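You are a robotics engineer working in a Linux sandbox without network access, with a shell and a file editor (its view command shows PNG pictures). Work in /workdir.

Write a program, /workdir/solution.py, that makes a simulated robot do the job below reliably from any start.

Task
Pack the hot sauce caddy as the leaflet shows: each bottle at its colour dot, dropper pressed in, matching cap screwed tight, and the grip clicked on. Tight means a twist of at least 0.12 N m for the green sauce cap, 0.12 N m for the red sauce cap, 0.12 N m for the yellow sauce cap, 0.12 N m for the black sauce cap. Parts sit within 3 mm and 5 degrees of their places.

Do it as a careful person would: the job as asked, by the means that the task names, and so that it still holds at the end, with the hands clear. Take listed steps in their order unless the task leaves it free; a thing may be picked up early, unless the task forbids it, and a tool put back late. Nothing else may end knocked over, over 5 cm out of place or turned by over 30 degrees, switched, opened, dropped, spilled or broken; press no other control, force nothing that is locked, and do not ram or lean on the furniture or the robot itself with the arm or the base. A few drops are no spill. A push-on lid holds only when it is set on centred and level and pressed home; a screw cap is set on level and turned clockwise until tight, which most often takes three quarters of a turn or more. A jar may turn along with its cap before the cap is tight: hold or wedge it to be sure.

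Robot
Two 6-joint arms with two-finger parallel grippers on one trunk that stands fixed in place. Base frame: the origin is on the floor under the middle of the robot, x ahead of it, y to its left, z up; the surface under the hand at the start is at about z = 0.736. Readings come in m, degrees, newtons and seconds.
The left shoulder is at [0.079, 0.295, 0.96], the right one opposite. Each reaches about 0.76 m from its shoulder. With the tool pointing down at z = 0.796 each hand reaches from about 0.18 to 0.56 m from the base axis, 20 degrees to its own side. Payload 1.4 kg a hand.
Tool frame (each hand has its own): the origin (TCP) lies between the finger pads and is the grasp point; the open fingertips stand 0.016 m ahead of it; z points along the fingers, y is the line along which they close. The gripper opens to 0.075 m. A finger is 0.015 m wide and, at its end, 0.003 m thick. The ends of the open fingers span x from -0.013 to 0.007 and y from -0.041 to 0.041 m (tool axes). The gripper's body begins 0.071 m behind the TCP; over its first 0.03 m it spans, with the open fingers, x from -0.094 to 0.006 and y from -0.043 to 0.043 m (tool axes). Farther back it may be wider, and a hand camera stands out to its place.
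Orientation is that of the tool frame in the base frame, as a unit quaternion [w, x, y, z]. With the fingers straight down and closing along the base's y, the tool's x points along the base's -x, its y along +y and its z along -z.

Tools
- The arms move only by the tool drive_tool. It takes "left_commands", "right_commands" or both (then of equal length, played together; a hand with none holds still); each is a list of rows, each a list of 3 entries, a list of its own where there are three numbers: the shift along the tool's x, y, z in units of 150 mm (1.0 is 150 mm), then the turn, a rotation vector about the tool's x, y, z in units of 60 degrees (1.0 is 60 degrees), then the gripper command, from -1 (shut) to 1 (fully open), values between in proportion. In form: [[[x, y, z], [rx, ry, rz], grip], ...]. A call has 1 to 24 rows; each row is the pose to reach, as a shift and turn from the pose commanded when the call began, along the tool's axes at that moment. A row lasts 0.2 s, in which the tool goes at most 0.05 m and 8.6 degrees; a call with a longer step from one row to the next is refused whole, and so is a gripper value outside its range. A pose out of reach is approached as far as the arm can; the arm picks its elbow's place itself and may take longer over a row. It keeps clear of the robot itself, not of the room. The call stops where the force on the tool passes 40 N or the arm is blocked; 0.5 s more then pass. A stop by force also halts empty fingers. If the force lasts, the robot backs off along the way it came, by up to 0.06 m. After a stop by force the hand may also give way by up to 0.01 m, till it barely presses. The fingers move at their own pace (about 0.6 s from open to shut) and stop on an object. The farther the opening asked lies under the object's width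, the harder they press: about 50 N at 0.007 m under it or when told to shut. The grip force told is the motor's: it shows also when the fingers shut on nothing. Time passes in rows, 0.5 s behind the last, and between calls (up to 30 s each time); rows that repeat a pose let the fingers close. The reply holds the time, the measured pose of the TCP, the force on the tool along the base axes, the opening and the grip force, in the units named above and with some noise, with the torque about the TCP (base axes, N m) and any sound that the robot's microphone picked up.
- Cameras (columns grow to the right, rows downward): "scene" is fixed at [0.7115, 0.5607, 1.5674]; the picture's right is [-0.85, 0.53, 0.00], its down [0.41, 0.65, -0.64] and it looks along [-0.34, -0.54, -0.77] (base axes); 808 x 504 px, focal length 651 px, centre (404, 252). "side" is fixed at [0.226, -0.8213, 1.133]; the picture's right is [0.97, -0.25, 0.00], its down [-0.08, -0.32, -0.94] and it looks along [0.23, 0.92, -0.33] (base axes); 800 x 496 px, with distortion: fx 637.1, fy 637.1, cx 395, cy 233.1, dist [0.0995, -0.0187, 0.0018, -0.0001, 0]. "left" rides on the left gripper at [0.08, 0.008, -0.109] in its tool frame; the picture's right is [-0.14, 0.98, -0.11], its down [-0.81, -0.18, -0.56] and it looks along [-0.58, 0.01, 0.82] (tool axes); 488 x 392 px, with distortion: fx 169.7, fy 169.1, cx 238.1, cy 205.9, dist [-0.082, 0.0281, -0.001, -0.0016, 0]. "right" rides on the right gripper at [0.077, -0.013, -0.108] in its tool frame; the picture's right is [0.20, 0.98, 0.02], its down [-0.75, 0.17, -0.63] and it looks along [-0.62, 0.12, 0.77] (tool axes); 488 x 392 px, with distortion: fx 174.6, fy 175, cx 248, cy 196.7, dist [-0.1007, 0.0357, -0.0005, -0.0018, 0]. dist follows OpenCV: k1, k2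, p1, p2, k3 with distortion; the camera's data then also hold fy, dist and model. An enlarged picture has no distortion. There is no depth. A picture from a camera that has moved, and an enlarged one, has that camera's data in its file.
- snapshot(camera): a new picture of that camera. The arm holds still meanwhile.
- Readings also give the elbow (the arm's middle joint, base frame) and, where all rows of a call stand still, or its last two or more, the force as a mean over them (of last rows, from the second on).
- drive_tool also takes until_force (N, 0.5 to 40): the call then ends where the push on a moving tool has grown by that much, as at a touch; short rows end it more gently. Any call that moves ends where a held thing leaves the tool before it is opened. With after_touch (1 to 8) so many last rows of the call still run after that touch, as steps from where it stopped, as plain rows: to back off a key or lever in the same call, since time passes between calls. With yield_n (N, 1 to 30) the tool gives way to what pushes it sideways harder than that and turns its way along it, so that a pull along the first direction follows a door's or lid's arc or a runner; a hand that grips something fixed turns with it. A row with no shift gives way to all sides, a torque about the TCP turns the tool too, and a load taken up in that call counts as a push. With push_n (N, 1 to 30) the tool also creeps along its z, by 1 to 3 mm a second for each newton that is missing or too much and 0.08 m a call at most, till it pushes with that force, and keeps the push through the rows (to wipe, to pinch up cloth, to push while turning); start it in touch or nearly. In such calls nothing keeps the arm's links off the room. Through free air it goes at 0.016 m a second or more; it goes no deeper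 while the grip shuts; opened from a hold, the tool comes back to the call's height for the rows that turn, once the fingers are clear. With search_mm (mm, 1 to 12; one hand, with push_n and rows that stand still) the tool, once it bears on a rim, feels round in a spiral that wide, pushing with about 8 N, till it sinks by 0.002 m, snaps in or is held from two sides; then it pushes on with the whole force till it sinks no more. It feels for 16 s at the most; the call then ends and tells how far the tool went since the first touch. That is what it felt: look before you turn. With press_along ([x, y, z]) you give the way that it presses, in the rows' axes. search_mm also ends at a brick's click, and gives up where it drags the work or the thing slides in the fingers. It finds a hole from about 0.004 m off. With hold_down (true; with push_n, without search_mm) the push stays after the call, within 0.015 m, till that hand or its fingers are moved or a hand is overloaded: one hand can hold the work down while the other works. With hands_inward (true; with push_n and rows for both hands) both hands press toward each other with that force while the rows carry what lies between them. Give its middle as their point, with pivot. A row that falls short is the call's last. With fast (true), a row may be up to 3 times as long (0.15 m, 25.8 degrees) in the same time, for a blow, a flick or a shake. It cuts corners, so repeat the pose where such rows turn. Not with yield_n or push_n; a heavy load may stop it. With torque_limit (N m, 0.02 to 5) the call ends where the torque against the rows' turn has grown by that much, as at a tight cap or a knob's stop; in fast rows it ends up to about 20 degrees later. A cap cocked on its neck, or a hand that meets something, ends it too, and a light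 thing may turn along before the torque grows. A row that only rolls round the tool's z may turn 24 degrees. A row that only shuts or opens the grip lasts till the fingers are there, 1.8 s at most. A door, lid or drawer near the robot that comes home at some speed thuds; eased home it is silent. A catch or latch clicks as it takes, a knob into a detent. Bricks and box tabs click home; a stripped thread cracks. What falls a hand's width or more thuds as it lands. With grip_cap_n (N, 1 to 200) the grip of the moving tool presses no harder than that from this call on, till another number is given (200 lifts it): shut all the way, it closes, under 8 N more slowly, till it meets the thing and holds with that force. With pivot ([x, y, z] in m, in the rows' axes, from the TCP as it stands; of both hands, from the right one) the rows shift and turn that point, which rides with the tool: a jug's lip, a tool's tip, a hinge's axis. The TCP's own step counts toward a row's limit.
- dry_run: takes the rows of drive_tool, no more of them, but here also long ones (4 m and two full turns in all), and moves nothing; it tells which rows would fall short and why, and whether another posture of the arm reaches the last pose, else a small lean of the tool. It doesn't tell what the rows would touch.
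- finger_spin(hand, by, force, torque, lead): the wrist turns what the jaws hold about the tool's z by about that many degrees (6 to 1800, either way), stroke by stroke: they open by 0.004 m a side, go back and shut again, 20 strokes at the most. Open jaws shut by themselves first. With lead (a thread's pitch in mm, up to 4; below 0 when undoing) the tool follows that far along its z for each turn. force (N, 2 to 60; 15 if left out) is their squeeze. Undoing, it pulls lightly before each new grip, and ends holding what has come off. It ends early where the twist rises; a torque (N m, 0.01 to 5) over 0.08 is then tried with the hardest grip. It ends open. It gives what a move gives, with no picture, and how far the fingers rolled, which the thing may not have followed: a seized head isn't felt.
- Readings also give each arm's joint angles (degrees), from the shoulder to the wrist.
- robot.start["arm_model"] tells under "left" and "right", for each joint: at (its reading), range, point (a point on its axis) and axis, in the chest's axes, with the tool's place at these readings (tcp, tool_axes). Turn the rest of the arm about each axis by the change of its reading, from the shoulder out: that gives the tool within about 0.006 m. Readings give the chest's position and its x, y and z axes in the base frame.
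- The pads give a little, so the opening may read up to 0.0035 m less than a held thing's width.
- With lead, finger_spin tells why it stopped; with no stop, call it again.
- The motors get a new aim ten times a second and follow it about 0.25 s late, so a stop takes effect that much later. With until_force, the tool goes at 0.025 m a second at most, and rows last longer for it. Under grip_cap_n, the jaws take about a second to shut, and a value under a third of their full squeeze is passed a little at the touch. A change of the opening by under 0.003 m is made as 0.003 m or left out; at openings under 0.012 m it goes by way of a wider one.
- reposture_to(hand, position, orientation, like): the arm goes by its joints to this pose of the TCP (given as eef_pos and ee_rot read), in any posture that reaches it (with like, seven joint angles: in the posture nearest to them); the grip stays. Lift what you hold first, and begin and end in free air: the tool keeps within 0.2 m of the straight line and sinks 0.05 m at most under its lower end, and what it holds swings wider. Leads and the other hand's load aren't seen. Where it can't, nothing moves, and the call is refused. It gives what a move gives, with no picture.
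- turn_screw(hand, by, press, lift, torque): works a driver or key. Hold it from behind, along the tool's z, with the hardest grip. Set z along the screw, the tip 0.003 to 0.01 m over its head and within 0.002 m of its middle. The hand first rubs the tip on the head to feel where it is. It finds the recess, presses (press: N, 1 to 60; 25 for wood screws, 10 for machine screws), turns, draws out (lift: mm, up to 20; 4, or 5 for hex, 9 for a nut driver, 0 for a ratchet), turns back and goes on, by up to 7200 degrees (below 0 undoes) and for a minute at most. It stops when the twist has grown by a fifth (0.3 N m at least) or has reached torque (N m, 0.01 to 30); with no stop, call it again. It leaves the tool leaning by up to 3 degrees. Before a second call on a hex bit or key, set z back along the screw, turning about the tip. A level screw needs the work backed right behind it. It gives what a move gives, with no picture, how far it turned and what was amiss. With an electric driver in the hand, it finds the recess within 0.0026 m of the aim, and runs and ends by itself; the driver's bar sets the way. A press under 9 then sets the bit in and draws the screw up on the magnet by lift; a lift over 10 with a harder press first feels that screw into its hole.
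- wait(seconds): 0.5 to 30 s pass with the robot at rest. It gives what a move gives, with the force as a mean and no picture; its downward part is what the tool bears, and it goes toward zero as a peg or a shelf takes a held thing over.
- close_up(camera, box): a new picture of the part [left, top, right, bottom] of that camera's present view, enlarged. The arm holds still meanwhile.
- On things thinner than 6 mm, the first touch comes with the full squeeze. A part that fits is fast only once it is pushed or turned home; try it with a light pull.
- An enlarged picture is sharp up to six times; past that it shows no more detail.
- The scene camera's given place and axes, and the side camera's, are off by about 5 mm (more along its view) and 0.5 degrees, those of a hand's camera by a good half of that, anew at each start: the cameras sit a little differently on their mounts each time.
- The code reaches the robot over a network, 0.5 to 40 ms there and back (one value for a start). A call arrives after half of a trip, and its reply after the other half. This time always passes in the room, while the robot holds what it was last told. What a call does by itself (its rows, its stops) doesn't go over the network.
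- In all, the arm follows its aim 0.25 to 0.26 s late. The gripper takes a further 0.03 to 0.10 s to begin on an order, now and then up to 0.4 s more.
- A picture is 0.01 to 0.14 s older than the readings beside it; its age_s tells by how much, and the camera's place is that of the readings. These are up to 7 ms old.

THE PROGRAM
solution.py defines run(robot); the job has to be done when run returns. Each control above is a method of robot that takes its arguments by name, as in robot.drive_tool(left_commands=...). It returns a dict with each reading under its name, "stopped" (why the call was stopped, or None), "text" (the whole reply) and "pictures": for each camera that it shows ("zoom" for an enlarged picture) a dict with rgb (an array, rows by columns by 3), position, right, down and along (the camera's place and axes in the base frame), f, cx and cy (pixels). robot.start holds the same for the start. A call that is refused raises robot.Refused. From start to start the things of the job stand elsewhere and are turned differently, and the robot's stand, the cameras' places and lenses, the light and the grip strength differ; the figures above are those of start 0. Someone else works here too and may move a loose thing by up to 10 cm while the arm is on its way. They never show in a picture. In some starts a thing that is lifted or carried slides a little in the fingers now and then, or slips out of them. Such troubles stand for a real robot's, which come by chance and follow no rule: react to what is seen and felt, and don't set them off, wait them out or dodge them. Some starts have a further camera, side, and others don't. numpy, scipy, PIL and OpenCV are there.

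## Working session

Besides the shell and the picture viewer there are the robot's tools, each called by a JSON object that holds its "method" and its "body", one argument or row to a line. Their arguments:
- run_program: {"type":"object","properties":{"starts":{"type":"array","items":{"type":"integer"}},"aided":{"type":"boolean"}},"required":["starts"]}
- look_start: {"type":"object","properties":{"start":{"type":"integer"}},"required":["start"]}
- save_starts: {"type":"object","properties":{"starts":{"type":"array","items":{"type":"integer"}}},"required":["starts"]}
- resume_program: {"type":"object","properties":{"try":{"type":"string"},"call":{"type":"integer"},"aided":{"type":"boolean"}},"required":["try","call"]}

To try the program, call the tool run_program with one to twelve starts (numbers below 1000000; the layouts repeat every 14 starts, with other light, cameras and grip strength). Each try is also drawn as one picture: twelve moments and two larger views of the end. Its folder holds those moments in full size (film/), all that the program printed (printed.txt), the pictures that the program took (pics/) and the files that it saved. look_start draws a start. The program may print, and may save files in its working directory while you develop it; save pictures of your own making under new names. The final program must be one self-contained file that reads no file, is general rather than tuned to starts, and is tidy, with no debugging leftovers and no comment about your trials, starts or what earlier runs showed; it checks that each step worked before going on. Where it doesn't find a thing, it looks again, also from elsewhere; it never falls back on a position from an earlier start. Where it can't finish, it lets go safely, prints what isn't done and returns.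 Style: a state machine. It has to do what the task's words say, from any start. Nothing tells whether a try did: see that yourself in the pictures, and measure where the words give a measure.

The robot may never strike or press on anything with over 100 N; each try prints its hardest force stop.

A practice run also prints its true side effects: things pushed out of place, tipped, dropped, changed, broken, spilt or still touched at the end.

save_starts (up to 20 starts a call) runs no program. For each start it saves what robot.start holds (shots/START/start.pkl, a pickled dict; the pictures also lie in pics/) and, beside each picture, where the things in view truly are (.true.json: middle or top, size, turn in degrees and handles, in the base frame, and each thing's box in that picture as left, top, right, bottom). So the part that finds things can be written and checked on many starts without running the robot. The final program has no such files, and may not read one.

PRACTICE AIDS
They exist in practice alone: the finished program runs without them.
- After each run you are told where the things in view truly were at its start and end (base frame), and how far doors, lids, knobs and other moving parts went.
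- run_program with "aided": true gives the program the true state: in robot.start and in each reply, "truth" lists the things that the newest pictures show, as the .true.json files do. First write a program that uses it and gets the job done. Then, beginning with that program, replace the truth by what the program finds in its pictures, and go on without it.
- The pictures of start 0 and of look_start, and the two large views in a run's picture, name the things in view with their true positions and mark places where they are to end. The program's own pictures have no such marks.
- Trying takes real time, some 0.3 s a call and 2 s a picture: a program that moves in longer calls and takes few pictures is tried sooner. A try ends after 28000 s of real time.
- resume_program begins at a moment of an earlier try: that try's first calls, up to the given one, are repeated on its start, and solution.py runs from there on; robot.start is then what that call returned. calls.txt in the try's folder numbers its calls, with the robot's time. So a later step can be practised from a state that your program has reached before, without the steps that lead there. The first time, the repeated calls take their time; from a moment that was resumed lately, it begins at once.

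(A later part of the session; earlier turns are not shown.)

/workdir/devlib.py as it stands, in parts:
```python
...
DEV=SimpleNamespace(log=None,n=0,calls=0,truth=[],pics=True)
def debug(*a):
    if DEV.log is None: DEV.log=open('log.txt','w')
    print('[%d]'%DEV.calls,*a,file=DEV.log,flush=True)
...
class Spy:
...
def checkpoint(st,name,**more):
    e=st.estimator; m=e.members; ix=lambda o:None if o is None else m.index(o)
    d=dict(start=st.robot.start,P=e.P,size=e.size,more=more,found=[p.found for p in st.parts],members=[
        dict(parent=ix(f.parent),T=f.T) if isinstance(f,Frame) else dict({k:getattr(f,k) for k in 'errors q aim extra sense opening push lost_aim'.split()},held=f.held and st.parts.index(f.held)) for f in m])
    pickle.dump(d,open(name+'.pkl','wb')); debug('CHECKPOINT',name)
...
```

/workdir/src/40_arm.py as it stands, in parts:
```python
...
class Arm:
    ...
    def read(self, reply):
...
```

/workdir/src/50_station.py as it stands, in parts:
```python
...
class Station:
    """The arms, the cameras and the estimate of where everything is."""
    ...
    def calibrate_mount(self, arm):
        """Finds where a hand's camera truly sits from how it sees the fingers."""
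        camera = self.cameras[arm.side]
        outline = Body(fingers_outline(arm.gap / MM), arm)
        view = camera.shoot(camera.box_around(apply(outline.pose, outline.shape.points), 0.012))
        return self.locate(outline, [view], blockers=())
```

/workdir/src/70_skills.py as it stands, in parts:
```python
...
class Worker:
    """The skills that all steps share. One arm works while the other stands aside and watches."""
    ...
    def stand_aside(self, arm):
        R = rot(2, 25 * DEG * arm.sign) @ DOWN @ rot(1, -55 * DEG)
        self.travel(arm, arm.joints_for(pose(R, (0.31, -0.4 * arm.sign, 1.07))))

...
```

```bash
cd /workdir && cat src/50_station.py src/60_plan.py src/70_skills.py
```

```text
# ---------------------------------------------------------------- the robot and what it knows of the table

class Station:
    """The arms, the cameras and the estimate of where everything is."""

    def __init__(self, robot):
        self.robot, self.estimator = robot, Estimator()
        self.arms = [Arm(self, side) for side in ("left", "right")]
        self.cameras = {arm.side: Camera(robot, arm.side, arm.mount) for arm in self.arms}
        for name, picture in robot.start["pictures"].items():
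            if name not in self.cameras:
                frame = Frame(self.estimator, None, camera_pose(picture), spread(7, 7, 0.5, 0.5))
                self.cameras[name] = Camera(robot, name, frame)
        self.table = Frame(self.estimator, None, pose(p=(0, 0, 0.738)), spread(0, 9, 0, 0))
        self.parts = []
        self.caddy, self.low, self.tall, self.grip = map(self.add, (CADDY, LOW_DIVIDER, TALL_DIVIDER, GRIP))
        self.boards = [self.add(BOARD), self.add(PARTS_BOARD)]
        self.bottles = {colour: self.add(BOTTLE, colour) for colour in COLOURS}
        self.caps = {colour: self.add(CAP, colour) for colour in COLOURS}
        self.droppers = [self.add(DROPPER) for _ in COLOURS]

    def add(self, kind, colour=None):
        self.parts.append(Part(kind, Frame(self.estimator, self.table), colour))
        return self.parts[-1]

    @property
    def scale(self):
        return self.estimator.scale

    @property
    def level(self):
        return self.table.world()[2, 3]

    def call(self, control, **arguments):
        reply = getattr(self.robot, control)(**arguments)
        for arm in self.arms:
            arm.read(reply)
        return reply

    def partner(self, arm):
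        return self.arms[arm is self.arms[0]]

    def known(self):
        return [part for part in self.parts if part.found]

    def blockers(self):
        return self.known() + [body for arm in self.arms for body in (*arm.fingers, arm.palm, arm.wrist)]

    def attach(self, part, parent, sigma, T=None):
        """From now on the part moves with a parent frame."""
        part.frame.place(parent, inv(parent.world()) @ (part.pose if T is None else T), sigma)

    def fit(self, body, views, coarse, blockers):
        """Pulls the estimate being tried to the edges in the views; gives their traces."""
        stages = [(2 * coarse + 3, (1.5 * coarse + 1, coarse + 0.5))] if coarse else []
        for reach, widths in stages + [(4, (1.8, 1.3, 1.3))]:
            traces = [t for t in (Trace(view, body, blockers) for view in views) if len(t.ids) >= 16]
            for trace in traces:
                trace.search(reach)
            for width in widths if traces else ():
                self.estimator.solve(*map(sum, zip(*(trace.equations(width) for trace in traces))))
        return traces

    def match(self, body, view, blockers):
        """The merit of the best fit of a body in one view, and the state that it leads to."""
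        estimator, best = self.estimator, (0, None)
        trace = Trace(view, body, blockers)
        for guess, coarse in [(estimator.kept, 1)] + trace.guesses() if len(trace.ids) >= 16 else ():
            estimator.x = guess
            for fitted in self.fit(body, [view], coarse, blockers):
                merit = fitted.merit - 0.003 * estimator.surprise
                if merit > best[0]:
                    best = merit, estimator.outcome()
        estimator.x = estimator.kept
        return best

    def locate(self, body, views, need=0.64, blockers=None):
        """Fits a body to all views that bear it out together, and tells how many do."""
        blockers, estimator = self.blockers() if blockers is None else blockers, self.estimator
        first = [t for t in (Trace(view, body, blockers) for view in views) if len(t.ids) >= 24 and t.share > 0.22]
        views = [t.view for t in sorted(first, key=lambda t: -t.share)]
        start, best = estimator.state(), (0, [], None)
        for lead in range(len(views)):
            merits, agreeing = [], []
            for view in views[lead:] + views[:lead]:
                merit, state = self.match(body, view, blockers)
                merits.append(merit)
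                if merit >= need:
                    estimator.restore(state)
                    agreeing.append(view)
                elif not agreeing:
                    break
            total = np.maximum(np.subtract(merits, 0.5), 0).sum()
            if agreeing and total > best[0]:
                best = total, agreeing, estimator.x
            estimator.restore(start)
            if min(merits) > need + 0.1:
                break
        traces = []
        if best[1]:
            estimator.x = best[2]
            traces = self.fit(body, best[1], 0, blockers)
        debug_fit(self, body, first, traces)  # DEV
        estimator.restore(estimator.outcome() if traces else start)
        estimator.commit()
        return len(traces)

    def doubt(self, body, camera):
        """The standard deviation of a body's place as a camera would see it."""
        M = body.frame.twist() - camera.frame.twist()
        M = M[:3] - cross_matrix(body.centre) @ M[3:]
        M = cross_matrix(unit(body.centre - camera.frame.world()[:3, 3])) @ M
        return np.sqrt(np.linalg.eigvalsh(M @ self.estimator.P @ M.T)[-1])

    def photograph(self, body, taken, cameras=None):
        """Close views of a body from every camera that can see it; views already taken are used again."""
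        outline = apply(body.sized, body.shape.vertices)
        points = apply(body.sized, body.kind.cloud[::len(body.kind.cloud) // 40 + 1])
        views = []
        for camera in cameras or self.cameras.values():
            eye, pad = camera.frame.world()[:3, 3], 3 * self.doubt(body, camera) + 6 * MM
            box = camera.box_around(outline, pad)
            hidden = np.any([other.hides(points, eye, 0) for other in self.blockers() if other is not body], 0)
            if box is None or hidden.mean() > 0.85:
                continue
            wanted = camera.f * camera.size[0] / (box[2] - box[0])
            fitting = [view for view in taken if view.frame is camera.frame and view.f > 0.7 * wanted
                       and view.inside(view.project(outline)[0], pad * view.f / norm(body.centre - eye)).all()]
            views.append(fitting[0] if fitting else camera.shoot(box))
        taken += views
        return views

    def look(self, *bodies):
        """Locates bodies near where they are thought to be; tells for each how many cameras saw it."""
        taken = []
        return [self.locate(body, self.photograph(body, taken)) for body in bodies]

    def calibrate_mount(self, arm):
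        """Finds where a hand's camera truly sits from how it sees the fingers."""
        camera = self.cameras[arm.side]
        outline = Body(fingers_outline(arm.gap / MM), arm)
        view = camera.shoot(camera.box_around(apply(outline.pose, outline.shape.points), 0.012))
        return self.locate(outline, [view], blockers=())


# ---------------------------------------------------------------- planning

ROOMY, TAKING_GAP, LEAVING_GAP, RETURN_GAP = 0.03, 0.016, 0.008, 0.006
STROKE_STEP = 5 * DEG


def lifted(tools, height):
    """Tool poses moved as nearly upward as goes without moving along the line of closing."""
    closing = tools[..., :3, 1]
    return shifted(tools, height * unit(UP - closing * closing[..., 2:]))


def longest_run(flags):
    """The indices of the longest unbroken run of true flags in a ring."""
    breaks = np.flatnonzero(~np.r_[False, flags, flags, False])
    k = np.diff(breaks).argmax()
    return np.arange(breaks[k], breaks[k + 1] - 1) % len(flags)


class Planner:
    """Chooses grasps and paths that the arms can reach and that touch nothing."""

    def __init__(self, station):
        self.station = station

    def obstacles(self, arm, ignore=()):
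        return [part for part in self.station.known() if part is not arm.held and part not in ignore]

    def clearance(self, points, obstacles, pads=0.0):
        """For each set of points, the least room between them and the table or an obstacle."""
        room = np.minimum(points[..., 2] - self.station.level, 2 * ROOMY)
        for body in obstacles:
            sized = body.sized
            box = apply(sized, body.shape.vertices)
            low, high = box.min(0) - 1.4 * ROOMY, box.max(0) + 1.4 * ROOMY
            near = np.nonzero((points[..., 1] > low[1]) & (points[..., 1] < high[1]) & (points[..., 2] < high[2]))
            inside = ((points[near] > low) & (points[near] < high)).all(-1)
            near = tuple(index[inside] for index in near)
            for first in range(0, inside.sum(), 20000):
                some = tuple(index[first:first + 20000] for index in near)
                room[some] = np.minimum(room[some], body.shape.distance(apply(inv(sized), points[some])))
        return np.minimum((room - pads).min(-1), ROOMY)

    def rate(self, arm, tools, opening, obstacles, lift, most=60):
        """The cost of having the hand at each pose and raising it from there; infinite where it can't be."""
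        q = arm.rough_solve(np.stack([tools, lifted(tools, lift)]))
        slack = arm.slack(q)
        cost = (0.012 / (np.maximum(slack, 0) + 0.012) * [[1.5], [0.7]]).sum(0) + 0.08 * q[0, :, 5] ** 2
        cost += 0.5 * np.maximum(0.9 - q[0, :, 2], 0) + 0.4 * (q[0, :, 4] - np.pi / 2) ** 2
        cost[slack.min(0) < 0] = np.inf
        cost[np.argsort(cost)[most:]] = np.inf
        able = np.isfinite(cost)
        points = arm.hand_cloud(q[:, able], opening)
        pads = np.interp(norm(points[0, :1] - tools[able][:1, None, :3, 3]), (0.02, 0.07), (0, 4 * MM))
        room = self.clearance(points, obstacles, pads).min(0)
        cost[able] += np.where(room > 0, 0.006 / (np.abs(room) + 0.002), np.inf)
        return cost

    def best_hold(self, arm, part, grasp, poses, gap, lift, ignore=(), leans=(0,)):
        """The cheapest way to have a grasp on a part at one of some poses: cost, index, tool in the part's axes."""
        tips = [pose(rot(0, lean * DEG), (0, 8 * MM * lean * DEG, 0)) for lean in leans]
        holds = np.concatenate([tip @ part.kind.turns @ grasp.tool(part.scale) for tip in tips])
        tools = (np.asarray(poses)[:, None] @ holds).reshape(-1, 4, 4)
        cost = self.rate(arm, tools, grasp.width * part.scale + gap, self.obstacles(arm, ignore), lift)
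        cost = cost.reshape(len(poses), -1) + np.repeat(np.abs(leans), len(part.kind.turns)) / 4
        index, hold = np.unravel_index(cost.argmin(), cost.shape)
        return cost.min(), index, holds[hold]

    def transfer(self, part, goals, rise, drop, leans=(0,)):
        """The arm and grasp that take a part from where it is to one of the goals, or None."""
        best = None
        for arm, grasp in itertools.product(self.station.arms, part.kind.grasps):
            if best and grasp.cost > best.cost:
                continue
            taking, _, hold = self.best_hold(arm, part, grasp, [part.pose], TAKING_GAP, rise, [part], leans)
            if np.isfinite(taking):
                leaving, index, _ = self.best_hold(arm, part, grasp, goals, LEAVING_GAP, drop, [part])
                cost = grasp.cost + taking + leaving
                if cost < (best.cost if best else np.inf):
                    best = SimpleNamespace(cost=cost, arm=arm, grasp=grasp, hold=hold, goal=goals[index])
        return best

    def strokes(self, arm, cap, ignore):
        """For each grasp on a cap: tool poses clockwise round it, the hand's points there, and which are free."""
        turns = pose(rot(2, np.arange(0, -2 * np.pi, -STROKE_STEP)), cap.pose[:3, 3])
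        for grasp in CAP_GRASPS:
            tools = turns @ grasp.tool(cap.scale)
            q = arm.rough_solve(tools)
            points, free = arm.hand_cloud(q, grasp.width * cap.scale + RETURN_GAP), arm.slack(q) > 0
            free[free] = self.clearance(points[free], self.obstacles(arm, ignore)) > MM
            yield grasp, tools, points, free

    def screwing(self, bottle, cap, dropper):
        """How one hand holds a bottle and the other turns its cap, or None."""
        best = None
        for turner, holder in itertools.permutations(self.station.arms):
            holds = np.concatenate([shifted(BOTTLE.turns, bottle.pose[:3, 3]) @ grasp.tool(bottle.scale)
                                    for grasp in NECK_GRASPS])
            opening = NECK_GRASPS[0].width * bottle.scale + TAKING_GAP
            costs = self.rate(holder, holds, opening, self.obstacles(holder, [bottle]), 0.04)
            strokes = list(self.strokes(turner, cap, [cap, dropper])) if np.isfinite(costs).any() else ()
            for k in np.argsort(costs)[:min(np.isfinite(costs).sum(), 10)]:
                hand = holder.hand_at(holder.rough_solve(holds[k]), opening - TAKING_GAP)
                for grasp, tools, points, free in strokes:
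                    free = free.copy()
                    free[free] = self.clearance(points[free], hand) > 6 * MM
                    run = longest_run(free)[:19]
                    cost = costs[k] + 40 / max(len(run) - 1, 1) + 14 * (grasp.slant - 0.24) ** 2
                    if len(run) > 4 and (not best or cost < best.cost):
                        best = SimpleNamespace(cost=cost, turner=turner, holder=holder, grasp=grasp,
                                               hold=shifted(holds[k], -bottle.pose[:3, 3]),
                                               stroke=shifted(tools[run], -cap.pose[:3, 3]))
        return best

    def raised(self, arm, q, height, nearer=0.0):
        """Joints that hold the hand higher, and nearer if asked or where the arm's reach ends."""
        T = lifted(arm.predict(q), height)
        inward = unit((arm.base - T[:3, 3]) * [1, 1, 0])
        options = arm.rough_solve(shifted(T, np.arange(nearer, 0.25, 0.005)[:, None] * inward))
        within_reach = options[:, 2] > min(q[2], arm.LOW[2] + arm.SPARE[2])
        return np.clip(options[np.argmax(within_reach)], arm.LOW + DEG, arm.HIGH - DEG)

    def route(self, arm, goal):
        """Joint waypoints to a goal along which the hand and its load keep clear of everything."""
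        other = self.station.partner(arm)
        obstacles = self.obstacles(arm) + other.hand_at(other.q, other.gap)
        ends = np.array([arm.q, goal])
        at_ends = arm.cloud(ends)
        room_at_ends = self.clearance(at_ends, obstacles)
        detours = list(itertools.product((0.03, 0.06, 0.1, 0.15, 0.21), (0, 0.035)))
        starts, stops = ([q] + [self.raised(arm, q, *detour) for detour in detours] for q in ends)
        over = [None, *(np.r_[ends[:, 0].mean(), np.array(q) * DEG, ends[:, 4:].mean(0)]
                        for q in ((0, 80, 80), (-15, 85, 75)))]
        checked = {}

        def shortfall(a, b):
            key = a.tobytes(), b.tobytes()
            if key not in checked:
                along = arm.cloud(np.linspace(a, b, int(arm.sweep(a, b) / 0.015) + 2))
                away = norm(along[:, None] - at_ends).min(-1)
                needed = np.minimum((room_at_ends - 2 * MM + 0.15 * away).min(1), 0.022)
                checked[key] = max((needed - self.clearance(along, obstacles)).max(), 0)
            return checked[key]

        options = [[q for q in (arm.q, a, middle, b, goal) if q is not None]
                   for middle in over for a in starts for b in stops]
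        options.sort(key=lambda way: sum(arm.sweep(a, b) for a, b in zip(way, way[1:])))
        best = np.inf, None
        for way in options:
            legs = sorted(zip(way, way[1:]), key=lambda leg: arm.sweep(*leg))
            if all(shortfall(*leg) < best[0] - MM for leg in legs):
                best = max(shortfall(*leg) for leg in legs), way
        debug("route", arm.side, "short %.1f" % (best[0] / MM), room_at_ends / MM, len(checked))  # DEV
        if best[0] > 0.016:
            raise Trouble(f"the {arm.side} arm has no free way")
        return [b for a, b in zip(best[1], best[1][1:]) if arm.sweep(a, b) > 1e-4]


# ---------------------------------------------------------------- moving, taking and setting down

IN_HAND = np.array([1.5 * MM, 0.4 * MM, 1.5 * MM, 0.7 * DEG, 2.5 * DEG, 0.7 * DEG])


class Worker:
    """The skills that all steps share. One arm works while the other stands aside and watches."""

    def __init__(self, station):
        self.station, self.planner, self.arm = station, Planner(station), None

    def travel(self, arm, goal, pace=0.034):
        if arm.lost_aim:
            arm.regain_aim()
        path = [arm.q]
        for q in self.planner.route(arm, goal):
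            share = np.linspace(0, 1, int(arm.sweep(path[-1], q) / pace) + 3)[1:, None]
            path += list(path[-1] + (q - path[-1]) * (share - np.sin(2 * np.pi * share) / 10))
        arm.follow(path)

    def stand_aside(self, arm):
        R = rot(2, 25 * DEG * arm.sign) @ DOWN @ rot(1, -55 * DEG)
        self.travel(arm, arm.joints_for(pose(R, (0.31, -0.4 * arm.sign, 1.07))))

    def engage(self, arm):
        if self.arm not in (None, arm):
            self.stand_aside(self.arm)
        self.arm = arm

    def glide(self, T, pace=0.012, **options):
        """Moves the tool straight to a pose."""
        arm, start = self.arm, self.arm.world()
        turn, shift = to_rotvec(T[:3, :3] @ start[:3, :3].T), T[:3, 3] - start[:3, 3]
        shares = np.linspace(0, 1, int(max(norm(shift), 0.15 * norm(turn)) / pace) + 2)[1:]
        return arm.follow([arm.solve(pose(to_matrix(turn * s) @ start[:3, :3], start[:3, 3] + shift * s))
                           for s in shares], **options)

    def set_fingers(self, opening, force=200):
        self.arm.opening = min(opening, WIDEST)
        self.arm.send([self.arm.q + self.arm.lead(self.arm.q, 0) + self.arm.push] * 5, grip_cap_n=force)

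    def look(self, *parts):
        return self.station.look(*parts)

    def approach(self, part, hold, width, height=0.045):
        """Brings the open hand over a part and makes sure that the part is still there."""
        arm = self.arm
        arm.opening = min(width + TAKING_GAP, WIDEST)
        self.travel(arm, self.planner.raised(arm, arm.solve(part.pose @ hold), height))
        part.frame.loosen(spread(2, 0.3, 0.2, 2))
        if not self.look(part)[0]:
            part.found = False
            raise Trouble(f"the {part} isn't where it was")

    def take(self, part, plan, rise, force=200):
        self.engage(plan.arm)
        arm, width = self.arm, plan.grasp.width * part.scale
        self.approach(part, plan.hold, width)
        target = part.pose @ plan.hold
        self.glide(lifted(target, 0.025), 0.008, free=True)
        self.glide(target, 0.006, free=True)
        miss = arm.settle(target, 0.9 * MM, tries=6)
        self.set_fingers(0, force)
        debug("take", versus(self.station, part), "miss %.1f gap %.1f of %.1f" % (miss / MM, arm.gap / MM, width / MM))  # DEV
        if not -4.5 * MM < arm.gap - width < 3 * MM:
            raise Trouble(f"the fingers missed the {part}")
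        T = inv(arm.world()) @ part.pose
        pinch, across = apply(plan.hold, [PAD])[0], unit(plan.hold[:3, 1] * [1, 1, 0])
        R = swing(T[:3, :3] @ across, [0, 1, 0]) @ T[:3, :3]
        T = pose(R, apply(T, [pinch])[0] * [1, 0, 1] - R @ pinch)
        self.station.attach(part, arm, IN_HAND, arm.world() @ T)
        arm.held = part
        self.glide(lifted(arm.world(), rise), 0.006)
        self.look(part)
        debug("held", versus(self.station, part), to_rotvec(part.frame.T[:3, :3] @ R.T) / DEG, (part.frame.T - T)[:3, 3] / MM)  # DEV

    def tool_for(self, goal):
        """The tool pose that puts the held part at a pose."""
        return goal @ inv(self.arm.held.frame.local())

    def best_turn(self, goal, drop):
        """The turn of the held part about its axis that suits the arm best at a goal."""
        arm, turns = self.arm, self.arm.held.kind.turns
        cost = self.planner.rate(arm, self.tool_for(goal @ turns), arm.gap + LEAVING_GAP,
                                 self.planner.obstacles(arm), drop)
        if not np.isfinite(cost.min()):
            raise Trouble(f"the {arm.held} can't be set down as it is held")
        return turns[cost.argmin()]

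    def foot(self):
        """Points round the lower end of the held part, in the tool's axes."""
        part = self.arm.held
        x, y, _ = part.shape.vertices.max(0) * part.scale
        return apply(part.frame.local(), corners((-x, x), (-y, y), (0,)))

    def poise(self, entry, tolerance, tries=12):
        """Holds the part just off a pose, so that the shoulder alone can swing it down there."""
        arm, foot = self.arm, self.foot()
        q = arm.rough_solve(self.tool_for(entry))
        above = arm.predict(q - self.swing_down(2.5 * MM))
        way = unit((apply(above, foot) - apply(arm.predict(q), foot)).mean(0))
        return arm.settle(above, tolerance, foot, 0.8 * way, tries)

    def swing_down(self, depth):
        return np.eye(6)[1] * depth / self.arm.levers(self.arm.q, self.foot().mean(0))[1]

    def line_up(self, base, seat, height, tolerance):
        """Holds the part over its seat on a base part, by sight. Gives the seat, turned as the part will sit."""
        arm, part = self.arm, self.arm.held
        seat = seat @ self.best_turn(base.pose @ seat, height)
        entry = shifted(seat, height * UP)
        self.travel(arm, self.planner.raised(arm, arm.solve(self.tool_for(base.pose @ entry)), 0.018))
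        for attempt in range(4):
            part.frame.loosen(IN_HAND / (1 + 4 * attempt))
            base.frame.loosen(spread(1.5, 0.1, 0.05, 1) / (1 + 4 * attempt))
            if not all(self.look(base, part)):
                raise Trouble(f"the {part} or the {base} isn't where it was")
            miss = self.poise(base.pose @ entry, tolerance, 0)
            debug("line_up", "%.2f" % (miss / MM), versus(self.station, part), "||", versus(self.station, base))  # DEV
            if miss < 2 * tolerance:
                break
            if not attempt:
                self.glide(self.tool_for(shifted(base.pose @ entry, 0.009 * UP)), 0.004, free=True)
            self.poise(base.pose @ entry, tolerance)
        return seat

    def offset(self, base, seat):
        """The pose of the held part in the axes of its seat."""
        return inv(base.pose @ seat) @ self.arm.held.pose

    def peck(self, base, seat, height, tolerance, tries=8):
        """Dips the held part at the opening of its seat, a little elsewhere each time, until it goes in."""
        arm = self.arm
        for attempt in range(tries):
            aside = tolerance * np.sqrt(max(attempt - 1, 0)) * rot(2, 2.4 * attempt)[:, 0]
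            self.poise(base.pose @ shifted(seat, aside + height * UP), tolerance)
            for _ in range(2):
                over = self.offset(base, seat)[2, 3] - height
                arm.follow(np.linspace(arm.q, arm.q + self.swing_down(over + 4.5 * MM), 4)[1:])
                E = self.offset(base, seat)  # DEV
                debug("peck", attempt, E[:3, 3] / MM, "of %.1f" % (height / MM), to_rotvec(E[:3, :3]) / DEG, self.arm.force)  # DEV
                if self.offset(base, seat)[2, 3] < height - 2.5 * MM:
                    return True
            arm.follow([arm.q - self.swing_down(3.5 * MM)])
        return False

    def pressing(self, force):
        """The lead that makes the arm press down at the held part with a force."""
        return self.arm.exerting(self.arm.q, -force * UP, self.arm.held.centre)

    def release(self, parent, rise=0.04):
        arm, part = self.arm, self.arm.held
        arm.follow([arm.q] * 2, rest=0)
        self.station.attach(part, parent, spread(1.5, 1.5, 1.5, 1.5))
        arm.held = None
        self.set_fingers(arm.gap + LEAVING_GAP + 2 * MM)
        self.glide(shifted(arm.world(), 0.02 * UP), 0.007)
        arm.follow(np.linspace(arm.q, self.planner.raised(arm, arm.q, rise - 0.02), 3)[1:])
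```

```bash
cd /workdir && cat devlib.py loadsrc.py ed.py m.py dev_util.py; for f in tmp/sol_insert.py tmp/sol_cap.py tmp/sol_screw.py solution.py; do echo "#### $f"; cat $f; done
```

```text
# dev helpers executed after the sources
import sys,time,pickle,traceback
np.set_printoptions(precision=1,suppress=True,linewidth=200,floatmode='fixed')
DEV=SimpleNamespace(log=None,n=0,calls=0,truth=[],pics=True)
def debug(*a):
    if DEV.log is None: DEV.log=open('log.txt','w')
    print('[%d]'%DEV.calls,*a,file=DEV.log,flush=True)
def debug_fit(st,body,first,traces):
    e=st.estimator; x=e.x; out=[]; sur=e.surprise if traces else 0
    for t0 in first:
        view=t0.view; DEV.n+=1; cam=([k for k,c in st.cameras.items() if c.frame is view.frame] or['?'])[0]
        rel=lambda:apply(inv(view.frame.world()),[body.centre])[0]; e.x=e.kept; a=rel(); e.x=x; d=norm(rel()-a)
        ok=[t for t in traces if t.view is view]; f=ok[0] if ok else Trace(view,body,st.blockers())
        if not ok:
            f.merit=0
            if len(f.ids): f.search(4); f.equations(1.3)
        out.append('#%d %s %s%.2f/%.1f d%.1f'%(DEV.n,cam[:2],'' if ok else '!',f.merit,t0.share,d/MM))
        if not DEV.pics: continue
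        im=view.rgb.copy()
        for t,c in((t0,(255,0,255)),(f,(0,255,255))):
            for p in t.pixels: cv2.circle(im,tuple((p*16).astype(int)),8 if t is t0 else 14,c,-1,cv2.LINE_AA,4)
        lo=np.maximum(t0.pixels.min(0)-60,0).astype(int); hi=(t0.pixels.max(0)+60).astype(int); im=im[lo[1]:hi[1],lo[0]:hi[0]].copy()
        cv2.putText(im,'%d %.2f'%(DEV.n,f.merit),(3,14),0,.5,(255,255,0),1)
        os.makedirs('fits',exist_ok=True); cv2.imwrite('fits/%04d.jpg'%DEV.n,im[...,::-1],[1,90])
    debug('  fit',body if isinstance(body,Part) else 'other','x2 %.0f'%sur,' '.join(out))
class Spy:
    def __init__(s,robot): s.r=robot; s.start=robot.start; s.Refused=robot.Refused
    def __getattr__(s,n):
        def f(**k):
            r=getattr(s.r,n)(**k); DEV.calls+=1; DEV.last=r
            if r.get('truth'): DEV.truth=r['truth']
            if r.get('stopped'): debug('STOPPED',r['stopped'])
            for l in r['text'].split('\n'):
                if n not in('close_up','snapshot') and not l.startswith(('time','left','right','chest','truth')): debug('TEXT',l[:200])
            return r
        return f
def true_pose(t,kind,scale):
    R=rot(2,t['yaw']*DEG)@rot(1,t['tilt']*DEG)
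    return pose(R,t['centre']-R@(kind.shape.centre*scale))
def seed(st,truth,noise=3):
    scale=[t for t in truth if t['name']=='tall divider'][0]['size'][2]/.176; dr=iter(st.droppers)
    for t in truth:
        n=t['name']; w=n.split()
        p={'sauce caddy':st.caddy,'low divider':st.low,'tall divider':st.tall,'caddy grip':st.grip}.get(n) or (next(dr) if n=='dropper insert' else st.bottles[w[0]] if w[-1]=='bottle' else st.caps[w[0]] if w[-1]=='cap' else None)
        if p: st.attach(p,st.table,spread(noise,noise if p is not st.caddy else 0,.2,noise),true_pose(t,p.kind,scale)); p.found=True
        if p is st.caddy: st.table.T[2,3]=t['foot_top_z'][0]; p.frame.T[2,3]=0
    return scale
def show(p): T=p.pose; return '%s %s yaw %.1f tilt %.1f'%(p,p.centre/MM,heading(T[:3,0])/DEG,tilt_of(T)/DEG)
def versus(st,p):
    c=[t for t in DEV.truth if t['name'].split()[-1] in (p.kind.name.split()[-1],'insert' if p.kind is DROPPER else '')]
    if not c: return show(p)
    t=min(c,key=lambda t:norm(t['centre']-p.centre)); return show(p)+' | true %s yaw %s tilt %s'%(np.array(t['centre'])/MM,t['yaw'],t['tilt'])
def offline(s):
    import dev_util
    st=Station(SimpleNamespace(start=dev_util.load(s))); DEV.truth=dev_util.truth(s); st.estimator.size=seed(st,DEV.truth); return st
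def checkpoint(st,name,**more):
    e=st.estimator; m=e.members; ix=lambda o:None if o is None else m.index(o)
    d=dict(start=st.robot.start,P=e.P,size=e.size,more=more,found=[p.found for p in st.parts],members=[
        dict(parent=ix(f.parent),T=f.T) if isinstance(f,Frame) else dict({k:getattr(f,k) for k in 'errors q aim extra sense opening push lost_aim'.split()},held=f.held and st.parts.index(f.held)) for f in m])
    pickle.dump(d,open(name+'.pkl','wb')); debug('CHECKPOINT',name)
def resume(robot,file,make=lambda r:Station(r)):
    file=glob.glob('/workdir/runs/'+file+'.pkl')[0]; d=pickle.load(open(file,'rb')); now=robot.start
    robot.start=d.get('start') or pickle.load(open('/workdir/shots/%s/start.pkl'%file.split('start')[1].split('/')[0],'rb'))
    made=make(robot); st=getattr(made,'station',made); e=st.estimator; m=e.members; e.P=d['P']; e.size=d['size']
    for p,f in zip(st.parts,d['found']): p.found=f
    for f,s in zip(m,d['members']):
        if isinstance(f,Frame): f.parent=None if s['parent'] is None else m[s['parent']]; f.T=s['T']
        else: f.__dict__.update(s); f.held=None if s['held'] is None else st.parts[s['held']]
    for a in st.arms: a.read(now)
    DEV.more=d['more']; return made
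def assembled(st,x,y,yaw,capz=124):
    s=st.scale*MM; c=st.caddy.frame; z=np.zeros(6); c.place(st.table,pose(rot(2,yaw*DEG),(x,y,0)),z)
    st.low.frame.place(c,pose(rot(2,np.pi/2),(0,0,FLOOR*s)),z); st.tall.frame.place(c,pose(p=(0,0,FLOOR*s)),z)
    for col,cell,d in zip(COLOURS,CELLS,st.droppers):
        b=st.bottles[col].frame; b.place(c,pose(p=np.array([*cell,1])*(DOT_X,DOT_Y,FLOOR)*s),z); d.frame.place(b,pose(p=132.5*s*UP),z); st.caps[col].frame.place(b,pose(p=capz*s*UP),z)
import glob
for _f in sorted(glob.glob('/workdir/src/*.py'))+['/workdir/devlib.py']: exec(compile(open(_f).read(),_f,'exec'))
import glob
def sub(name,a,b,count=1):
    p=glob.glob(f'/workdir/src/*{name}*.py')[0] if '.' not in name else '/workdir/'+name
    s=open(p).read(); assert a in s,(name,a[:60]); open(p,'w').write(s.replace(a,b) if count==0 else s.replace(a,b,count))
def between(name,a,b,new):
    p=glob.glob(f'/workdir/src/*{name}*.py')[0] if '.' not in name else '/workdir/'+name
    s=open(p).read(); i=s.index(a); j=s.index(b,i+1) if b else len(s); open(p,'w').write(s[:i]+new+s[j:])
import sys,os
from dev_util import *
# m.py run cols width ids/files...
run,cols,w=sys.argv[1],int(sys.argv[2]),int(sys.argv[3]); ims=[]
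d=(glob.glob(f'/workdir/runs/{run}') or [run])[0]
for f in sys.argv[4:]:
    i=rd(f'{d}/fits/{int(f):04d}.jpg' if f.isdigit() else f'{d}/{f}'); k=min(w/i.shape[1],.72*w/i.shape[0])
    ims.append(cv2.resize(i,None,fx=k,fy=k,interpolation=cv2.INTER_AREA if k<1 else cv2.INTER_CUBIC))
save('a.png',tile(ims,cols))
import pickle, json, glob, numpy as np, cv2
def load(s): return pickle.load(open(f'/workdir/shots/{s}/start.pkl','rb'))
def truth(s):
    out={}
    for f in glob.glob(f'/workdir/shots/{s}/pics/*.true.json'):
        for t in json.load(open(f))['things']:
            out[(t['name'],tuple(t['centre']))]=t
    return sorted(out.values(),key=lambda t:t['name'])
def save(n,im): cv2.imwrite('/workdir/tmp/'+n,im[...,::-1] if im.ndim==3 else im)
def tile(ims,cols,size=None):
    if size: ims=[cv2.resize(i,size,interpolation=cv2.INTER_AREA) for i in ims]
    h=max(i.shape[0] for i in ims);w=max(i.shape[1] for i in ims)
    rows=(len(ims)+cols-1)//cols
    o=np.zeros((rows*h,cols*w,3),np.uint8)
    for k,i in enumerate(ims):
        if i.ndim==2: i=np.dstack([i]*3)
        o[k//cols*h:k//cols*h+i.shape[0],k%cols*w:k%cols*w+i.shape[1]]=i
    return o
def rd(f): return cv2.imread(f)[...,::-1].copy()
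def proj(p,X):
    d=np.asarray(X,float)-np.array(p['position']); z=d@np.array(p['along'])
    x=d@np.array(p['right'])/z; y=d@np.array(p['down'])/z
    if 'dist' in p:
        k1,k2,p1,p2,k3=p['dist']; r=x*x+y*y; g=1+k1*r+k2*r*r+k3*r**3
        x,y=x*g+2*p1*x*y+p2*(r+2*x*x), y*g+p1*(r+2*y*y)+2*p2*x*y
    return np.stack([p['f']*x+p['cx'],p.get('fy',p['f'])*y+p['cy']],-1)
def ortho(p,z,x=(0.15,0.85),y=(-0.6,0.65),res=0.002):
    X,Y=np.meshgrid(np.arange(x[1],x[0],-res),np.arange(y[1],y[0],-res),indexing='ij')
    uv=proj(p,np.stack([X,Y,0*X+z],-1)).astype(np.float32)-0.5
    return cv2.remap(p['rgb'],uv[...,0],uv[...,1],cv2.INTER_LINEAR)
def rect(p,o,ex_,ey_,ur,vr,ppm,sc=1,step=10):
    U,V=np.meshgrid(np.arange(ur[0],ur[1],1/ppm),np.arange(vr[1],vr[0],-1/ppm))
    X=np.array(o)+sc*1e-3*(U[...,None]*ex_+V[...,None]*np.array(ey_))
    uv=proj(p,X).astype(np.float32)-0.5
    im=cv2.remap(p['rgb'],uv[...,0],uv[...,1],cv2.INTER_CUBIC)
    im=(255*(im/255)**.7).astype(np.uint8); g=im.copy()
    for u in range(-300,300,step):
        x=int((u-ur[0])*ppm); cv2.line(g,(x,0),(x,2000),(0,255,255),1); y=int((vr[1]-u)*ppm); cv2.line(g,(0,y),(2000,y),(0,255,255),1)
    im=cv2.addWeighted(im,.75,g,.25,0)
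    for u in range(-300,300,step):
        cv2.putText(im,str(u),(int((u-ur[0])*ppm)-6,10),0,.33,(0,0,255)); cv2.putText(im,str(u),(0,int((vr[1]-u)*ppm)+3),0,.33,(0,0,255))
    return im
#### tmp/sol_insert.py
exec(open('/workdir/loadsrc.py').read())
def begin(robot):
    robot=Spy(robot); st=Station(robot); w=Worker(st); sc=seed(st,robot.start['truth'])
    for a in st.arms:
        a.opening=.04; w.stand_aside(a); st.calibrate_mount(a)
    st.look(*st.known())
    debug('scale',sc,st.scale,'level',st.level)
    return st,w
def move_caddy(st,w):
    c=st.caddy; goals=[pose(rot(2,y*DEG),(.39,st.caddy.centre[1],st.level)) for y in(0,)]
    p=w.planner.transfer(c,goals,.015,.015); debug(p.arm.side,p.cost,p.grasp.point,p.grasp.slant/DEG)
    w.take(c,p,.02); a=w.arm; G=p.goal@w.best_turn(p.goal,.015)
    w.travel(a,a.solve(w.tool_for(shifted(G,.02*UP)))); c.frame.loosen(spread(1,1,1,1)); w.look(c); G[2,3]=st.level; w.glide(w.tool_for(shifted(G,-.001*UP)),.006); w.release(st.table)
    st.attach(c,st.table,spread(3,0,0,3),G); w.look(c); debug(versus(st,c))
def insert(st,w,part,base,seat,depth,rise,tol=.45*MM,forces=(8,)):
    p=w.planner.transfer(part,[base.pose@seat],rise,depth+.004,(0,-5,5,-9,9) if part is st.low else (0,)); debug(part,p.arm.side,p.cost,p.grasp.point/MM,p.grasp.slant/DEG,p.grasp.width)
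    w.take(part,p,rise); a=w.arm
    seat=w.line_up(base,seat,depth,tol)
    assert w.peck(base,seat,depth,tol)
    for h in(depth/2,0,-.003) if depth>.02 else ():
        w.glide(w.tool_for(shifted(base.pose@seat,h*UP)),.004); E=inv(base.pose@seat)@part.pose
        debug('h %.1f'%(h/MM),E[:3,3]/MM,to_rotvec(E[:3,:3])/DEG,a.force)
    for f in forces:
        a.follow([a.q]*3,w.pressing(f)); E=inv(base.pose@seat)@part.pose; debug('f',f,E[:3,3]/MM,to_rotvec(E[:3,:3])/DEG,a.force)
    w.release(base.frame); base.frame.loosen(spread(1.5,0.1,0.1,1)); w.look(base,part); E=inv(base.pose@seat)@part.pose; debug('end',E[:3,3]/MM,to_rotvec(E[:3,:3])/DEG,versus(st,part),versus(st,base))
def run(robot):
  try:
    st,w=begin(robot); move_caddy(st,w); s=st.scale*MM
    insert(st,w,st.low,st.caddy,pose(rot(2,np.pi/2),(0,0,FLOOR*s)),(RIM-FLOOR)*s,.024)
    insert(st,w,st.tall,st.caddy,pose(p=(0,0,FLOOR*s)),(RIM-FLOOR)*s,.024)
    for c,cell in zip(COLOURS,CELLS): insert(st,w,st.bottles[c],st.caddy,pose(p=np.array([*cell,1])*(DOT_X,DOT_Y,FLOOR)*s),(RIM-FLOOR)*s,.015,.8*MM,())
    w.stand_aside(w.arm); checkpoint(st,'bottles')
  except Exception: debug(traceback.format_exc()); print(traceback.format_exc()[-100:])
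#### tmp/sol_cap.py
exec(open('/workdir/loadsrc.py').read())
def state(w,base,seat,tag):
    a=w.arm; E=w.offset(base,seat); J=a.jacobian(a.q)
    debug(tag,E[:3,3]/MM,to_rotvec(E[:3,:3])/DEG,'F',a.force,'T',a.torque*100); DEV.rows.append((a.side,a.q,a.aim,a.force,a.torque)); pickle.dump(DEV.rows,open('rows.pkl','wb'))
def run(robot):
  try:
    robot=Spy(robot); st=resume(robot,'019_start11/bottles'); w=Worker(st); DEV.rows=[]
    s=st.scale*MM
    for b in st.bottles.values():
        T=b.frame.T; b.frame.place(st.caddy.frame,pose(p=(*T[:2,3],FLOOR*s)),spread(2,.2,.1,0))
    for a in st.arms: a.lost_aim=True
    w.arm=st.arms[0]; st.caps['green'].frame.T[:2,3]=(.407,.295); st.caps['green'].frame.loosen(spread(3,1,0,0))
    for c,part in zip(('green','black','red'),(st.droppers[0],st.droppers[3],st.droppers[1])): part.frame.place(st.bottles[c].frame,pose(p=(0,0,133.3*s)),spread(.1,.5,.1,0))
    st.look(st.caddy,*st.bottles.values(),*st.droppers,st.caps['green'])
    for c in('green','black'):
        part=st.caps[c]; base=st.bottles[c]; seat=pose(p=(0,0,122*s)); depth=19*s; tol=.5*MM
        p=w.planner.transfer(part,[base.pose@seat],.02,depth+.02); debug(part,p.arm.side,p.cost,p.grasp.point/MM,p.grasp.slant/DEG,p.grasp.width)
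        w.take(part,p,.02); a=w.arm
        seat=w.line_up(base,seat,depth,tol)
        debug(w.peck(base,seat,depth,tol,3))
        for h in(.012,.008,.004,0):
            w.glide(w.tool_for(shifted(base.pose@seat,h*UP)),.004); state(w,base,seat,'h%d'%(h/MM))
        for f in(4,8):
            a.follow([a.q]*3,w.pressing(f)); state(w,base,seat,'f%d'%f)
        w.release(base.frame); base.frame.loosen(spread(1.5,0.1,0.1,1)); w.look(base,part); E=inv(base.pose@seat)@part.pose; debug('end',E[:3,3]/MM,to_rotvec(E[:3,:3])/DEG,versus(st,part),versus(st,base))
    w.stand_aside(w.arm); checkpoint(st,'droppers')
  except Exception: checkpoint(st,'droppers'); debug(traceback.format_exc()); print(traceback.format_exc()[-100:])
#### tmp/sol_screw.py
exec(open('/workdir/loadsrc.py').read())
def state(w,base,seat,tag):
    a=w.arm; E=w.offset(base,seat); J=a.jacobian(a.q)
    debug(tag,E[:3,3]/MM,to_rotvec(E[:3,:3])/DEG,'F',a.force,'T',a.torque*100); DEV.rows.append((a.side,a.q,a.aim,a.force,a.torque)); pickle.dump(DEV.rows,open('rows.pkl','wb'))
def strokes(w,cap,axis):
    st=w.station; best=(0,); ang=np.arange(360,0,-5)*DEG
    for a in st.arms:
      for g in CAP.grasps[:10]:
        tools=axis@pose(rot(2,ang))@g.tool(st.scale); q=a.rough_solve(tools); ok=a.slack(q)>0
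        ok[ok]=w.planner.clearance(a.hand_cloud(q[ok],g.width*st.scale+.006),w.planner.obstacles(a,[cap,*st.droppers]))>1*MM
        run=0; top=0
        for i in range(144):
            run=run+1 if ok[i%72] else 0
            top=max(top,run); val=min(run,22)/(1+6*(g.slant-.24)**2)
            if val>best[0]: best=val,a,g,tools[np.arange(i-run+1,i+1)%72]
        debug(a.side,g.slant/DEG,top*5)
    return best[1:]
def run(robot):
  try:
    robot=Spy(robot); st=resume(robot,'024_start11/screw'); w=Worker(st); DEV.rows=[]; s=st.scale*MM
    cap,b=st.caps['black'],st.bottles['black']; w.arm=st.arms[0]; w.glide(lifted(w.arm.world(),.04)); cap.frame.T[2,3]-=.004; b.frame.T[0,3]+=.004; b.frame.loosen(spread(2,0,0,0)); cap.frame.loosen(spread(.5,1,1,0)); w.look(cap,b); axis=pose(p=cap.pose[:3,3])
    a,g,tools=strokes(w,cap,axis); debug(a.side,g.slant/DEG,len(tools)*5); tools=tools[1:-1][:25]
    w.engage(a); a.opening=g.width*st.scale+.008
    w.travel(a,w.planner.raised(a,a.solve(tools[0]),.04)); w.look(cap); w.glide(tools[0],.006,free=True)
    def yaws():
        c=st.cameras['side']; c.shoot(c.box_around([b.centre,cap.centre],.05))
        return [(np.array(t['centre'])/MM,t['yaw'],t['tilt']) for t in DEV.truth if t['name'].startswith('black')]
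    for F in(None,10,10,10,10,10,10,10,20,28):
        b.frame.loosen(spread(1,0,0,0)); cap.frame.loosen(spread(0,1,0,0)); w.look(cap); d=cap.pose[:3,3]-axis[:3,3]; axis=shifted(axis,d); tools=shifted(tools,d); debug(versus(st,cap)); a.settle(tools[0],.6*MM,tries=4)
        if F: w.set_fingers(0,200)
        for i in range(1,len(tools),6):
            path=[a.solve(T) for T in tools[i:i+6]]; q0=a.q
            a.follow(path,[a.exerting(q,-(F or 0)*UP,cap.centre) for q in path])
            dq=(a.rough_solve(axis@pose(rot(2,-.01))@inv(axis)@a.world())-a.rough_solve(a.world()))/.01
            tau=a.STIFFNESS*(a.aim-a.q-a.lead(a.q,np.sign(dq)))
            E=a.world()@inv(tools[i:i+6][-1]); 
            debug(F,i,'lag %.1f'%(to_rotvec(E[:3,:3])[2]/DEG),'off',(apply(E,[cap.centre])[0]-cap.centre)/MM,'tau %.2f j6 %.2f read %.2f'%(tau@dq,tau[5]*dq[5],a.torque[2]),a.force,*sum(yaws(),()))
        a.follow([a.q]*2,rest=0); w.set_fingers(g.width*st.scale+.006)
        a.follow([a.solve(T) for T in tools[::-1]],free=True)
    checkpoint(st,'screw')
  except Exception: debug(traceback.format_exc()); print(traceback.format_exc()[-100:])
#### solution.py
exec(open('/workdir/loadsrc.py').read())
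def state(w,base,seat,tag):
    a=w.arm; E=w.offset(base,seat); J=a.jacobian(a.q)
    debug(tag,E[:3,3]/MM,to_rotvec(E[:3,:3])/DEG,'F',a.force,'T',a.torque*100); DEV.rows.append((a.side,a.q,a.aim,a.force,a.torque)); pickle.dump(DEV.rows,open('rows.pkl','wb'))
def run(robot):
  try:
    robot=Spy(robot); st=resume(robot,'025_start11/screw'); w=Worker(st); s=st.scale*MM
    cap,b=st.caps['black'],st.bottles['black']; w.arm=st.arms[0]; w.glide(lifted(w.arm.world(),.04))
    b.frame.loosen(spread(2,0,0,0)); w.look(cap,b)
    p=w.planner.screwing(b,cap,st.droppers[3]); debug(p.turner.side,p.grasp.slant/DEG,len(p.stroke)*5)
    def yaws():
        c=st.cameras['side']; c.shoot(c.box_around([b.centre,cap.centre],.1))
        return [(np.array(t['centre'])/MM,t['yaw'],t['tilt']) for t in DEV.truth if t['name'].startswith('black')]
    h=w.arm=p.holder; h.opening=.039; T=shifted(p.hold,b.pose[:3,3])
    w.travel(h,w.planner.raised(h,h.solve(T),.05)); b.frame.loosen(spread(1,0,0,0)); w.look(cap,b); T=shifted(p.hold,b.pose[:3,3]); w.glide(T,.006,free=True); w.look(cap,b); h.settle(shifted(p.hold,b.pose[:3,3]),.7*MM); w.set_fingers(0); debug('gap',h.gap/MM,yaws())
    a=w.arm=p.turner; a.opening=.036; tools=shifted(p.stroke,cap.pose[:3,3])
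    w.travel(a,w.planner.raised(a,a.solve(tools[0]),.04)); b.frame.loosen(spread(1,0,.3,0)); w.look(cap); tools=shifted(p.stroke,cap.pose[:3,3]); w.glide(tools[0],.006,free=True)
    checkpoint(st,'held')
    for n in range(3):
        a.settle(tools[0],.6*MM,tries=4); w.set_fingers(0,200)
        for i in range(1,len(tools),1):
            a.follow([a.solve(T) for T in tools[i:i+1]]); t=[a.torque[2]]
            E=a.world()@inv(tools[i]); 
            for k in range(2): st.call('wait',seconds=1); t.append(a.torque[2])
            debug(i,'lag %.1f'%(to_rotvec(E[:3,:3])[2]/DEG),'read',np.array(t)*100,'holder %.2f'%h.torque[2],a.force,*sum(yaws(),()))
        a.follow([a.q]*2,rest=0); w.set_fingers(.034)
        a.follow([a.solve(T) for T in tools[::-1]],free=True)
    debug(st.call('wait',seconds=1)['text'])
  except Exception: debug(traceback.format_exc()); print(traceback.format_exc()[-100:])
```

View /workdir/start0/pics/000_scene.png

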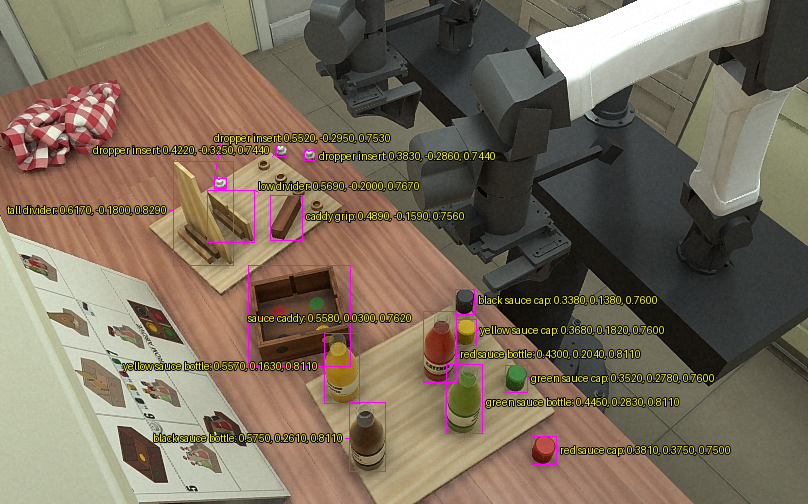

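View /workdir/start0/pics/000_side.png

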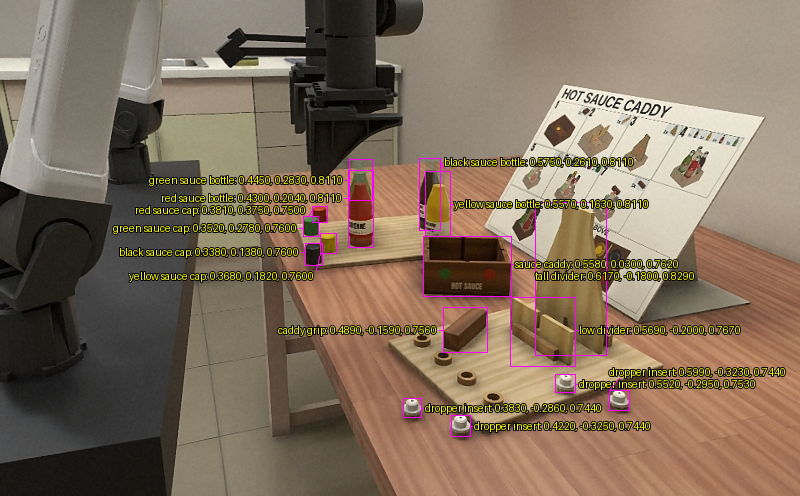

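```bash
cd /workdir && df -h . /tmp | cat; du -sh runs shots; ls runs | tr '\n' ' '; ls runs/026_start11 runs/026_start11/pics | head -30; cat runs/026_start11/pics/$(ls runs/026_start11/pics | grep json | head -1); cp solution.py tmp/sol_twohand.py
```

```text
Filesystem      Size  Used Avail Use% Mounted on
/dev/vda        252G  3.7G   78G   5% /
/dev/vda        252G  3.7G   78G   5% /
2.0G	runs
275M	shots
002_start0 003_start0 006_start0 006_start3 006_start5 006_start9 007_start8 008_start8 009_start0 010_start11 010_start12 010_start3 011_start3 011_start9 012_start3 013_start9 014_start11 015_start11 016_start11 017_start11 018_start0 019_start0 019_start11 019_start3 020_start11 021_start11 022_start11 023_start11 024_start11 025_start11 026_start11 runs/026_start11:
calls.txt
film
film.png
fits
held.pkl
log.txt
pics
printed.txt
solution.py

runs/026_start11/pics:
1109_zoom.json
1109_zoom.png
1110_zoom.json
1110_zoom.png
1111_zoom.json
1111_zoom.png
1112_zoom.json
1112_zoom.png
1113_zoom.json
1113_zoom.png
1116_zoom.json
1116_zoom.png
1117_zoom.json
1117_zoom.png
1118_zoom.json
1118_zoom.png
1119_zoom.json
1119_zoom.png
{"position": [0.3888, -0.0251, 1.0331], "right": [-0.9328, 0.3372, 0.1278], "down": [0.2965, 0.516, 0.8037], "along": [0.2051, 0.7875, -0.5812], "f": 678.5, "cx": 316.5, "cy": 425.1, "age_s": 0.034}
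```

```bash
cd /workdir && cat >> src/20_vision.py <<'EOF'

    def panorama(self, tiles):
        """The camera's whole view, joined from so many enlarged pictures each way."""
        span = self.size / (0.9 * tiles + 0.1)
        pictures = [self.robot.close_up(camera=self.name, box=[int(v) for v in (*low, *(low + span))])["pictures"]["zoom"]
                    for low in itertools.product(*np.linspace(0, self.size - span, tiles).T)]
        zoom = self.size[0] / span[0]
        size = (1.1 * zoom * self.size).astype(int)
        centre, rgb = size / 2 + zoom * (self.centre - self.size / 2), np.zeros((*size[::-1], 3), np.uint8)
        for picture in pictures:
            k = zoom * self.f / picture["f"]
            shift = centre - 0.5 - k * (np.array([picture["cx"], picture["cy"]]) - 0.5)
            cv2.warpAffine(np.ascontiguousarray(picture["rgb"]), np.column_stack([k * np.eye(2), shift]), size.tolist(),
                           rgb, cv2.INTER_LINEAR, cv2.BORDER_TRANSPARENT)
        return {"rgb": rgb, "f": zoom * self.f, "cx": centre[0], "cy": centre[1]}
EOF
cat > solution.py <<'EOF'
exec(open('/workdir/loadsrc.py').read())
def run(robot):
  try:
    robot=Spy(robot); st=Station(robot); w=Worker(st); DEV.pics=False
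    for a in st.arms:
        a.opening=.04; w.stand_aside(a); st.calibrate_mount(a)
    checkpoint(st,'aside'); last={k:v for k,v in DEV.last.items() if k!='pictures'}; out={}; things={}
    for n,c in st.cameras.items():
        for t in ((3,6) if n in('left','right') else (2,5)):
            p=c.panorama(t); cv2.imwrite('pano_%s_%d.jpg'%(n,t>3),p.pop('rgb')[...,::-1],[1,96,cv2.IMWRITE_JPEG_SAMPLING_FACTOR,cv2.IMWRITE_JPEG_SAMPLING_FACTOR_444]); out[n,t>3]=p
    for n in st.cameras:
        for t in robot.snapshot(camera=n)['truth']: things[t['name'],tuple(t['centre'])]=t
    pickle.dump(dict(panos=out,last=last,truth=list(things.values())),open('survey.pkl','wb'))
  except Exception: debug(traceback.format_exc()); print(traceback.format_exc()[-100:])
EOF
cp solution.py tmp/sol_survey.py
```

```text
(no output)
```

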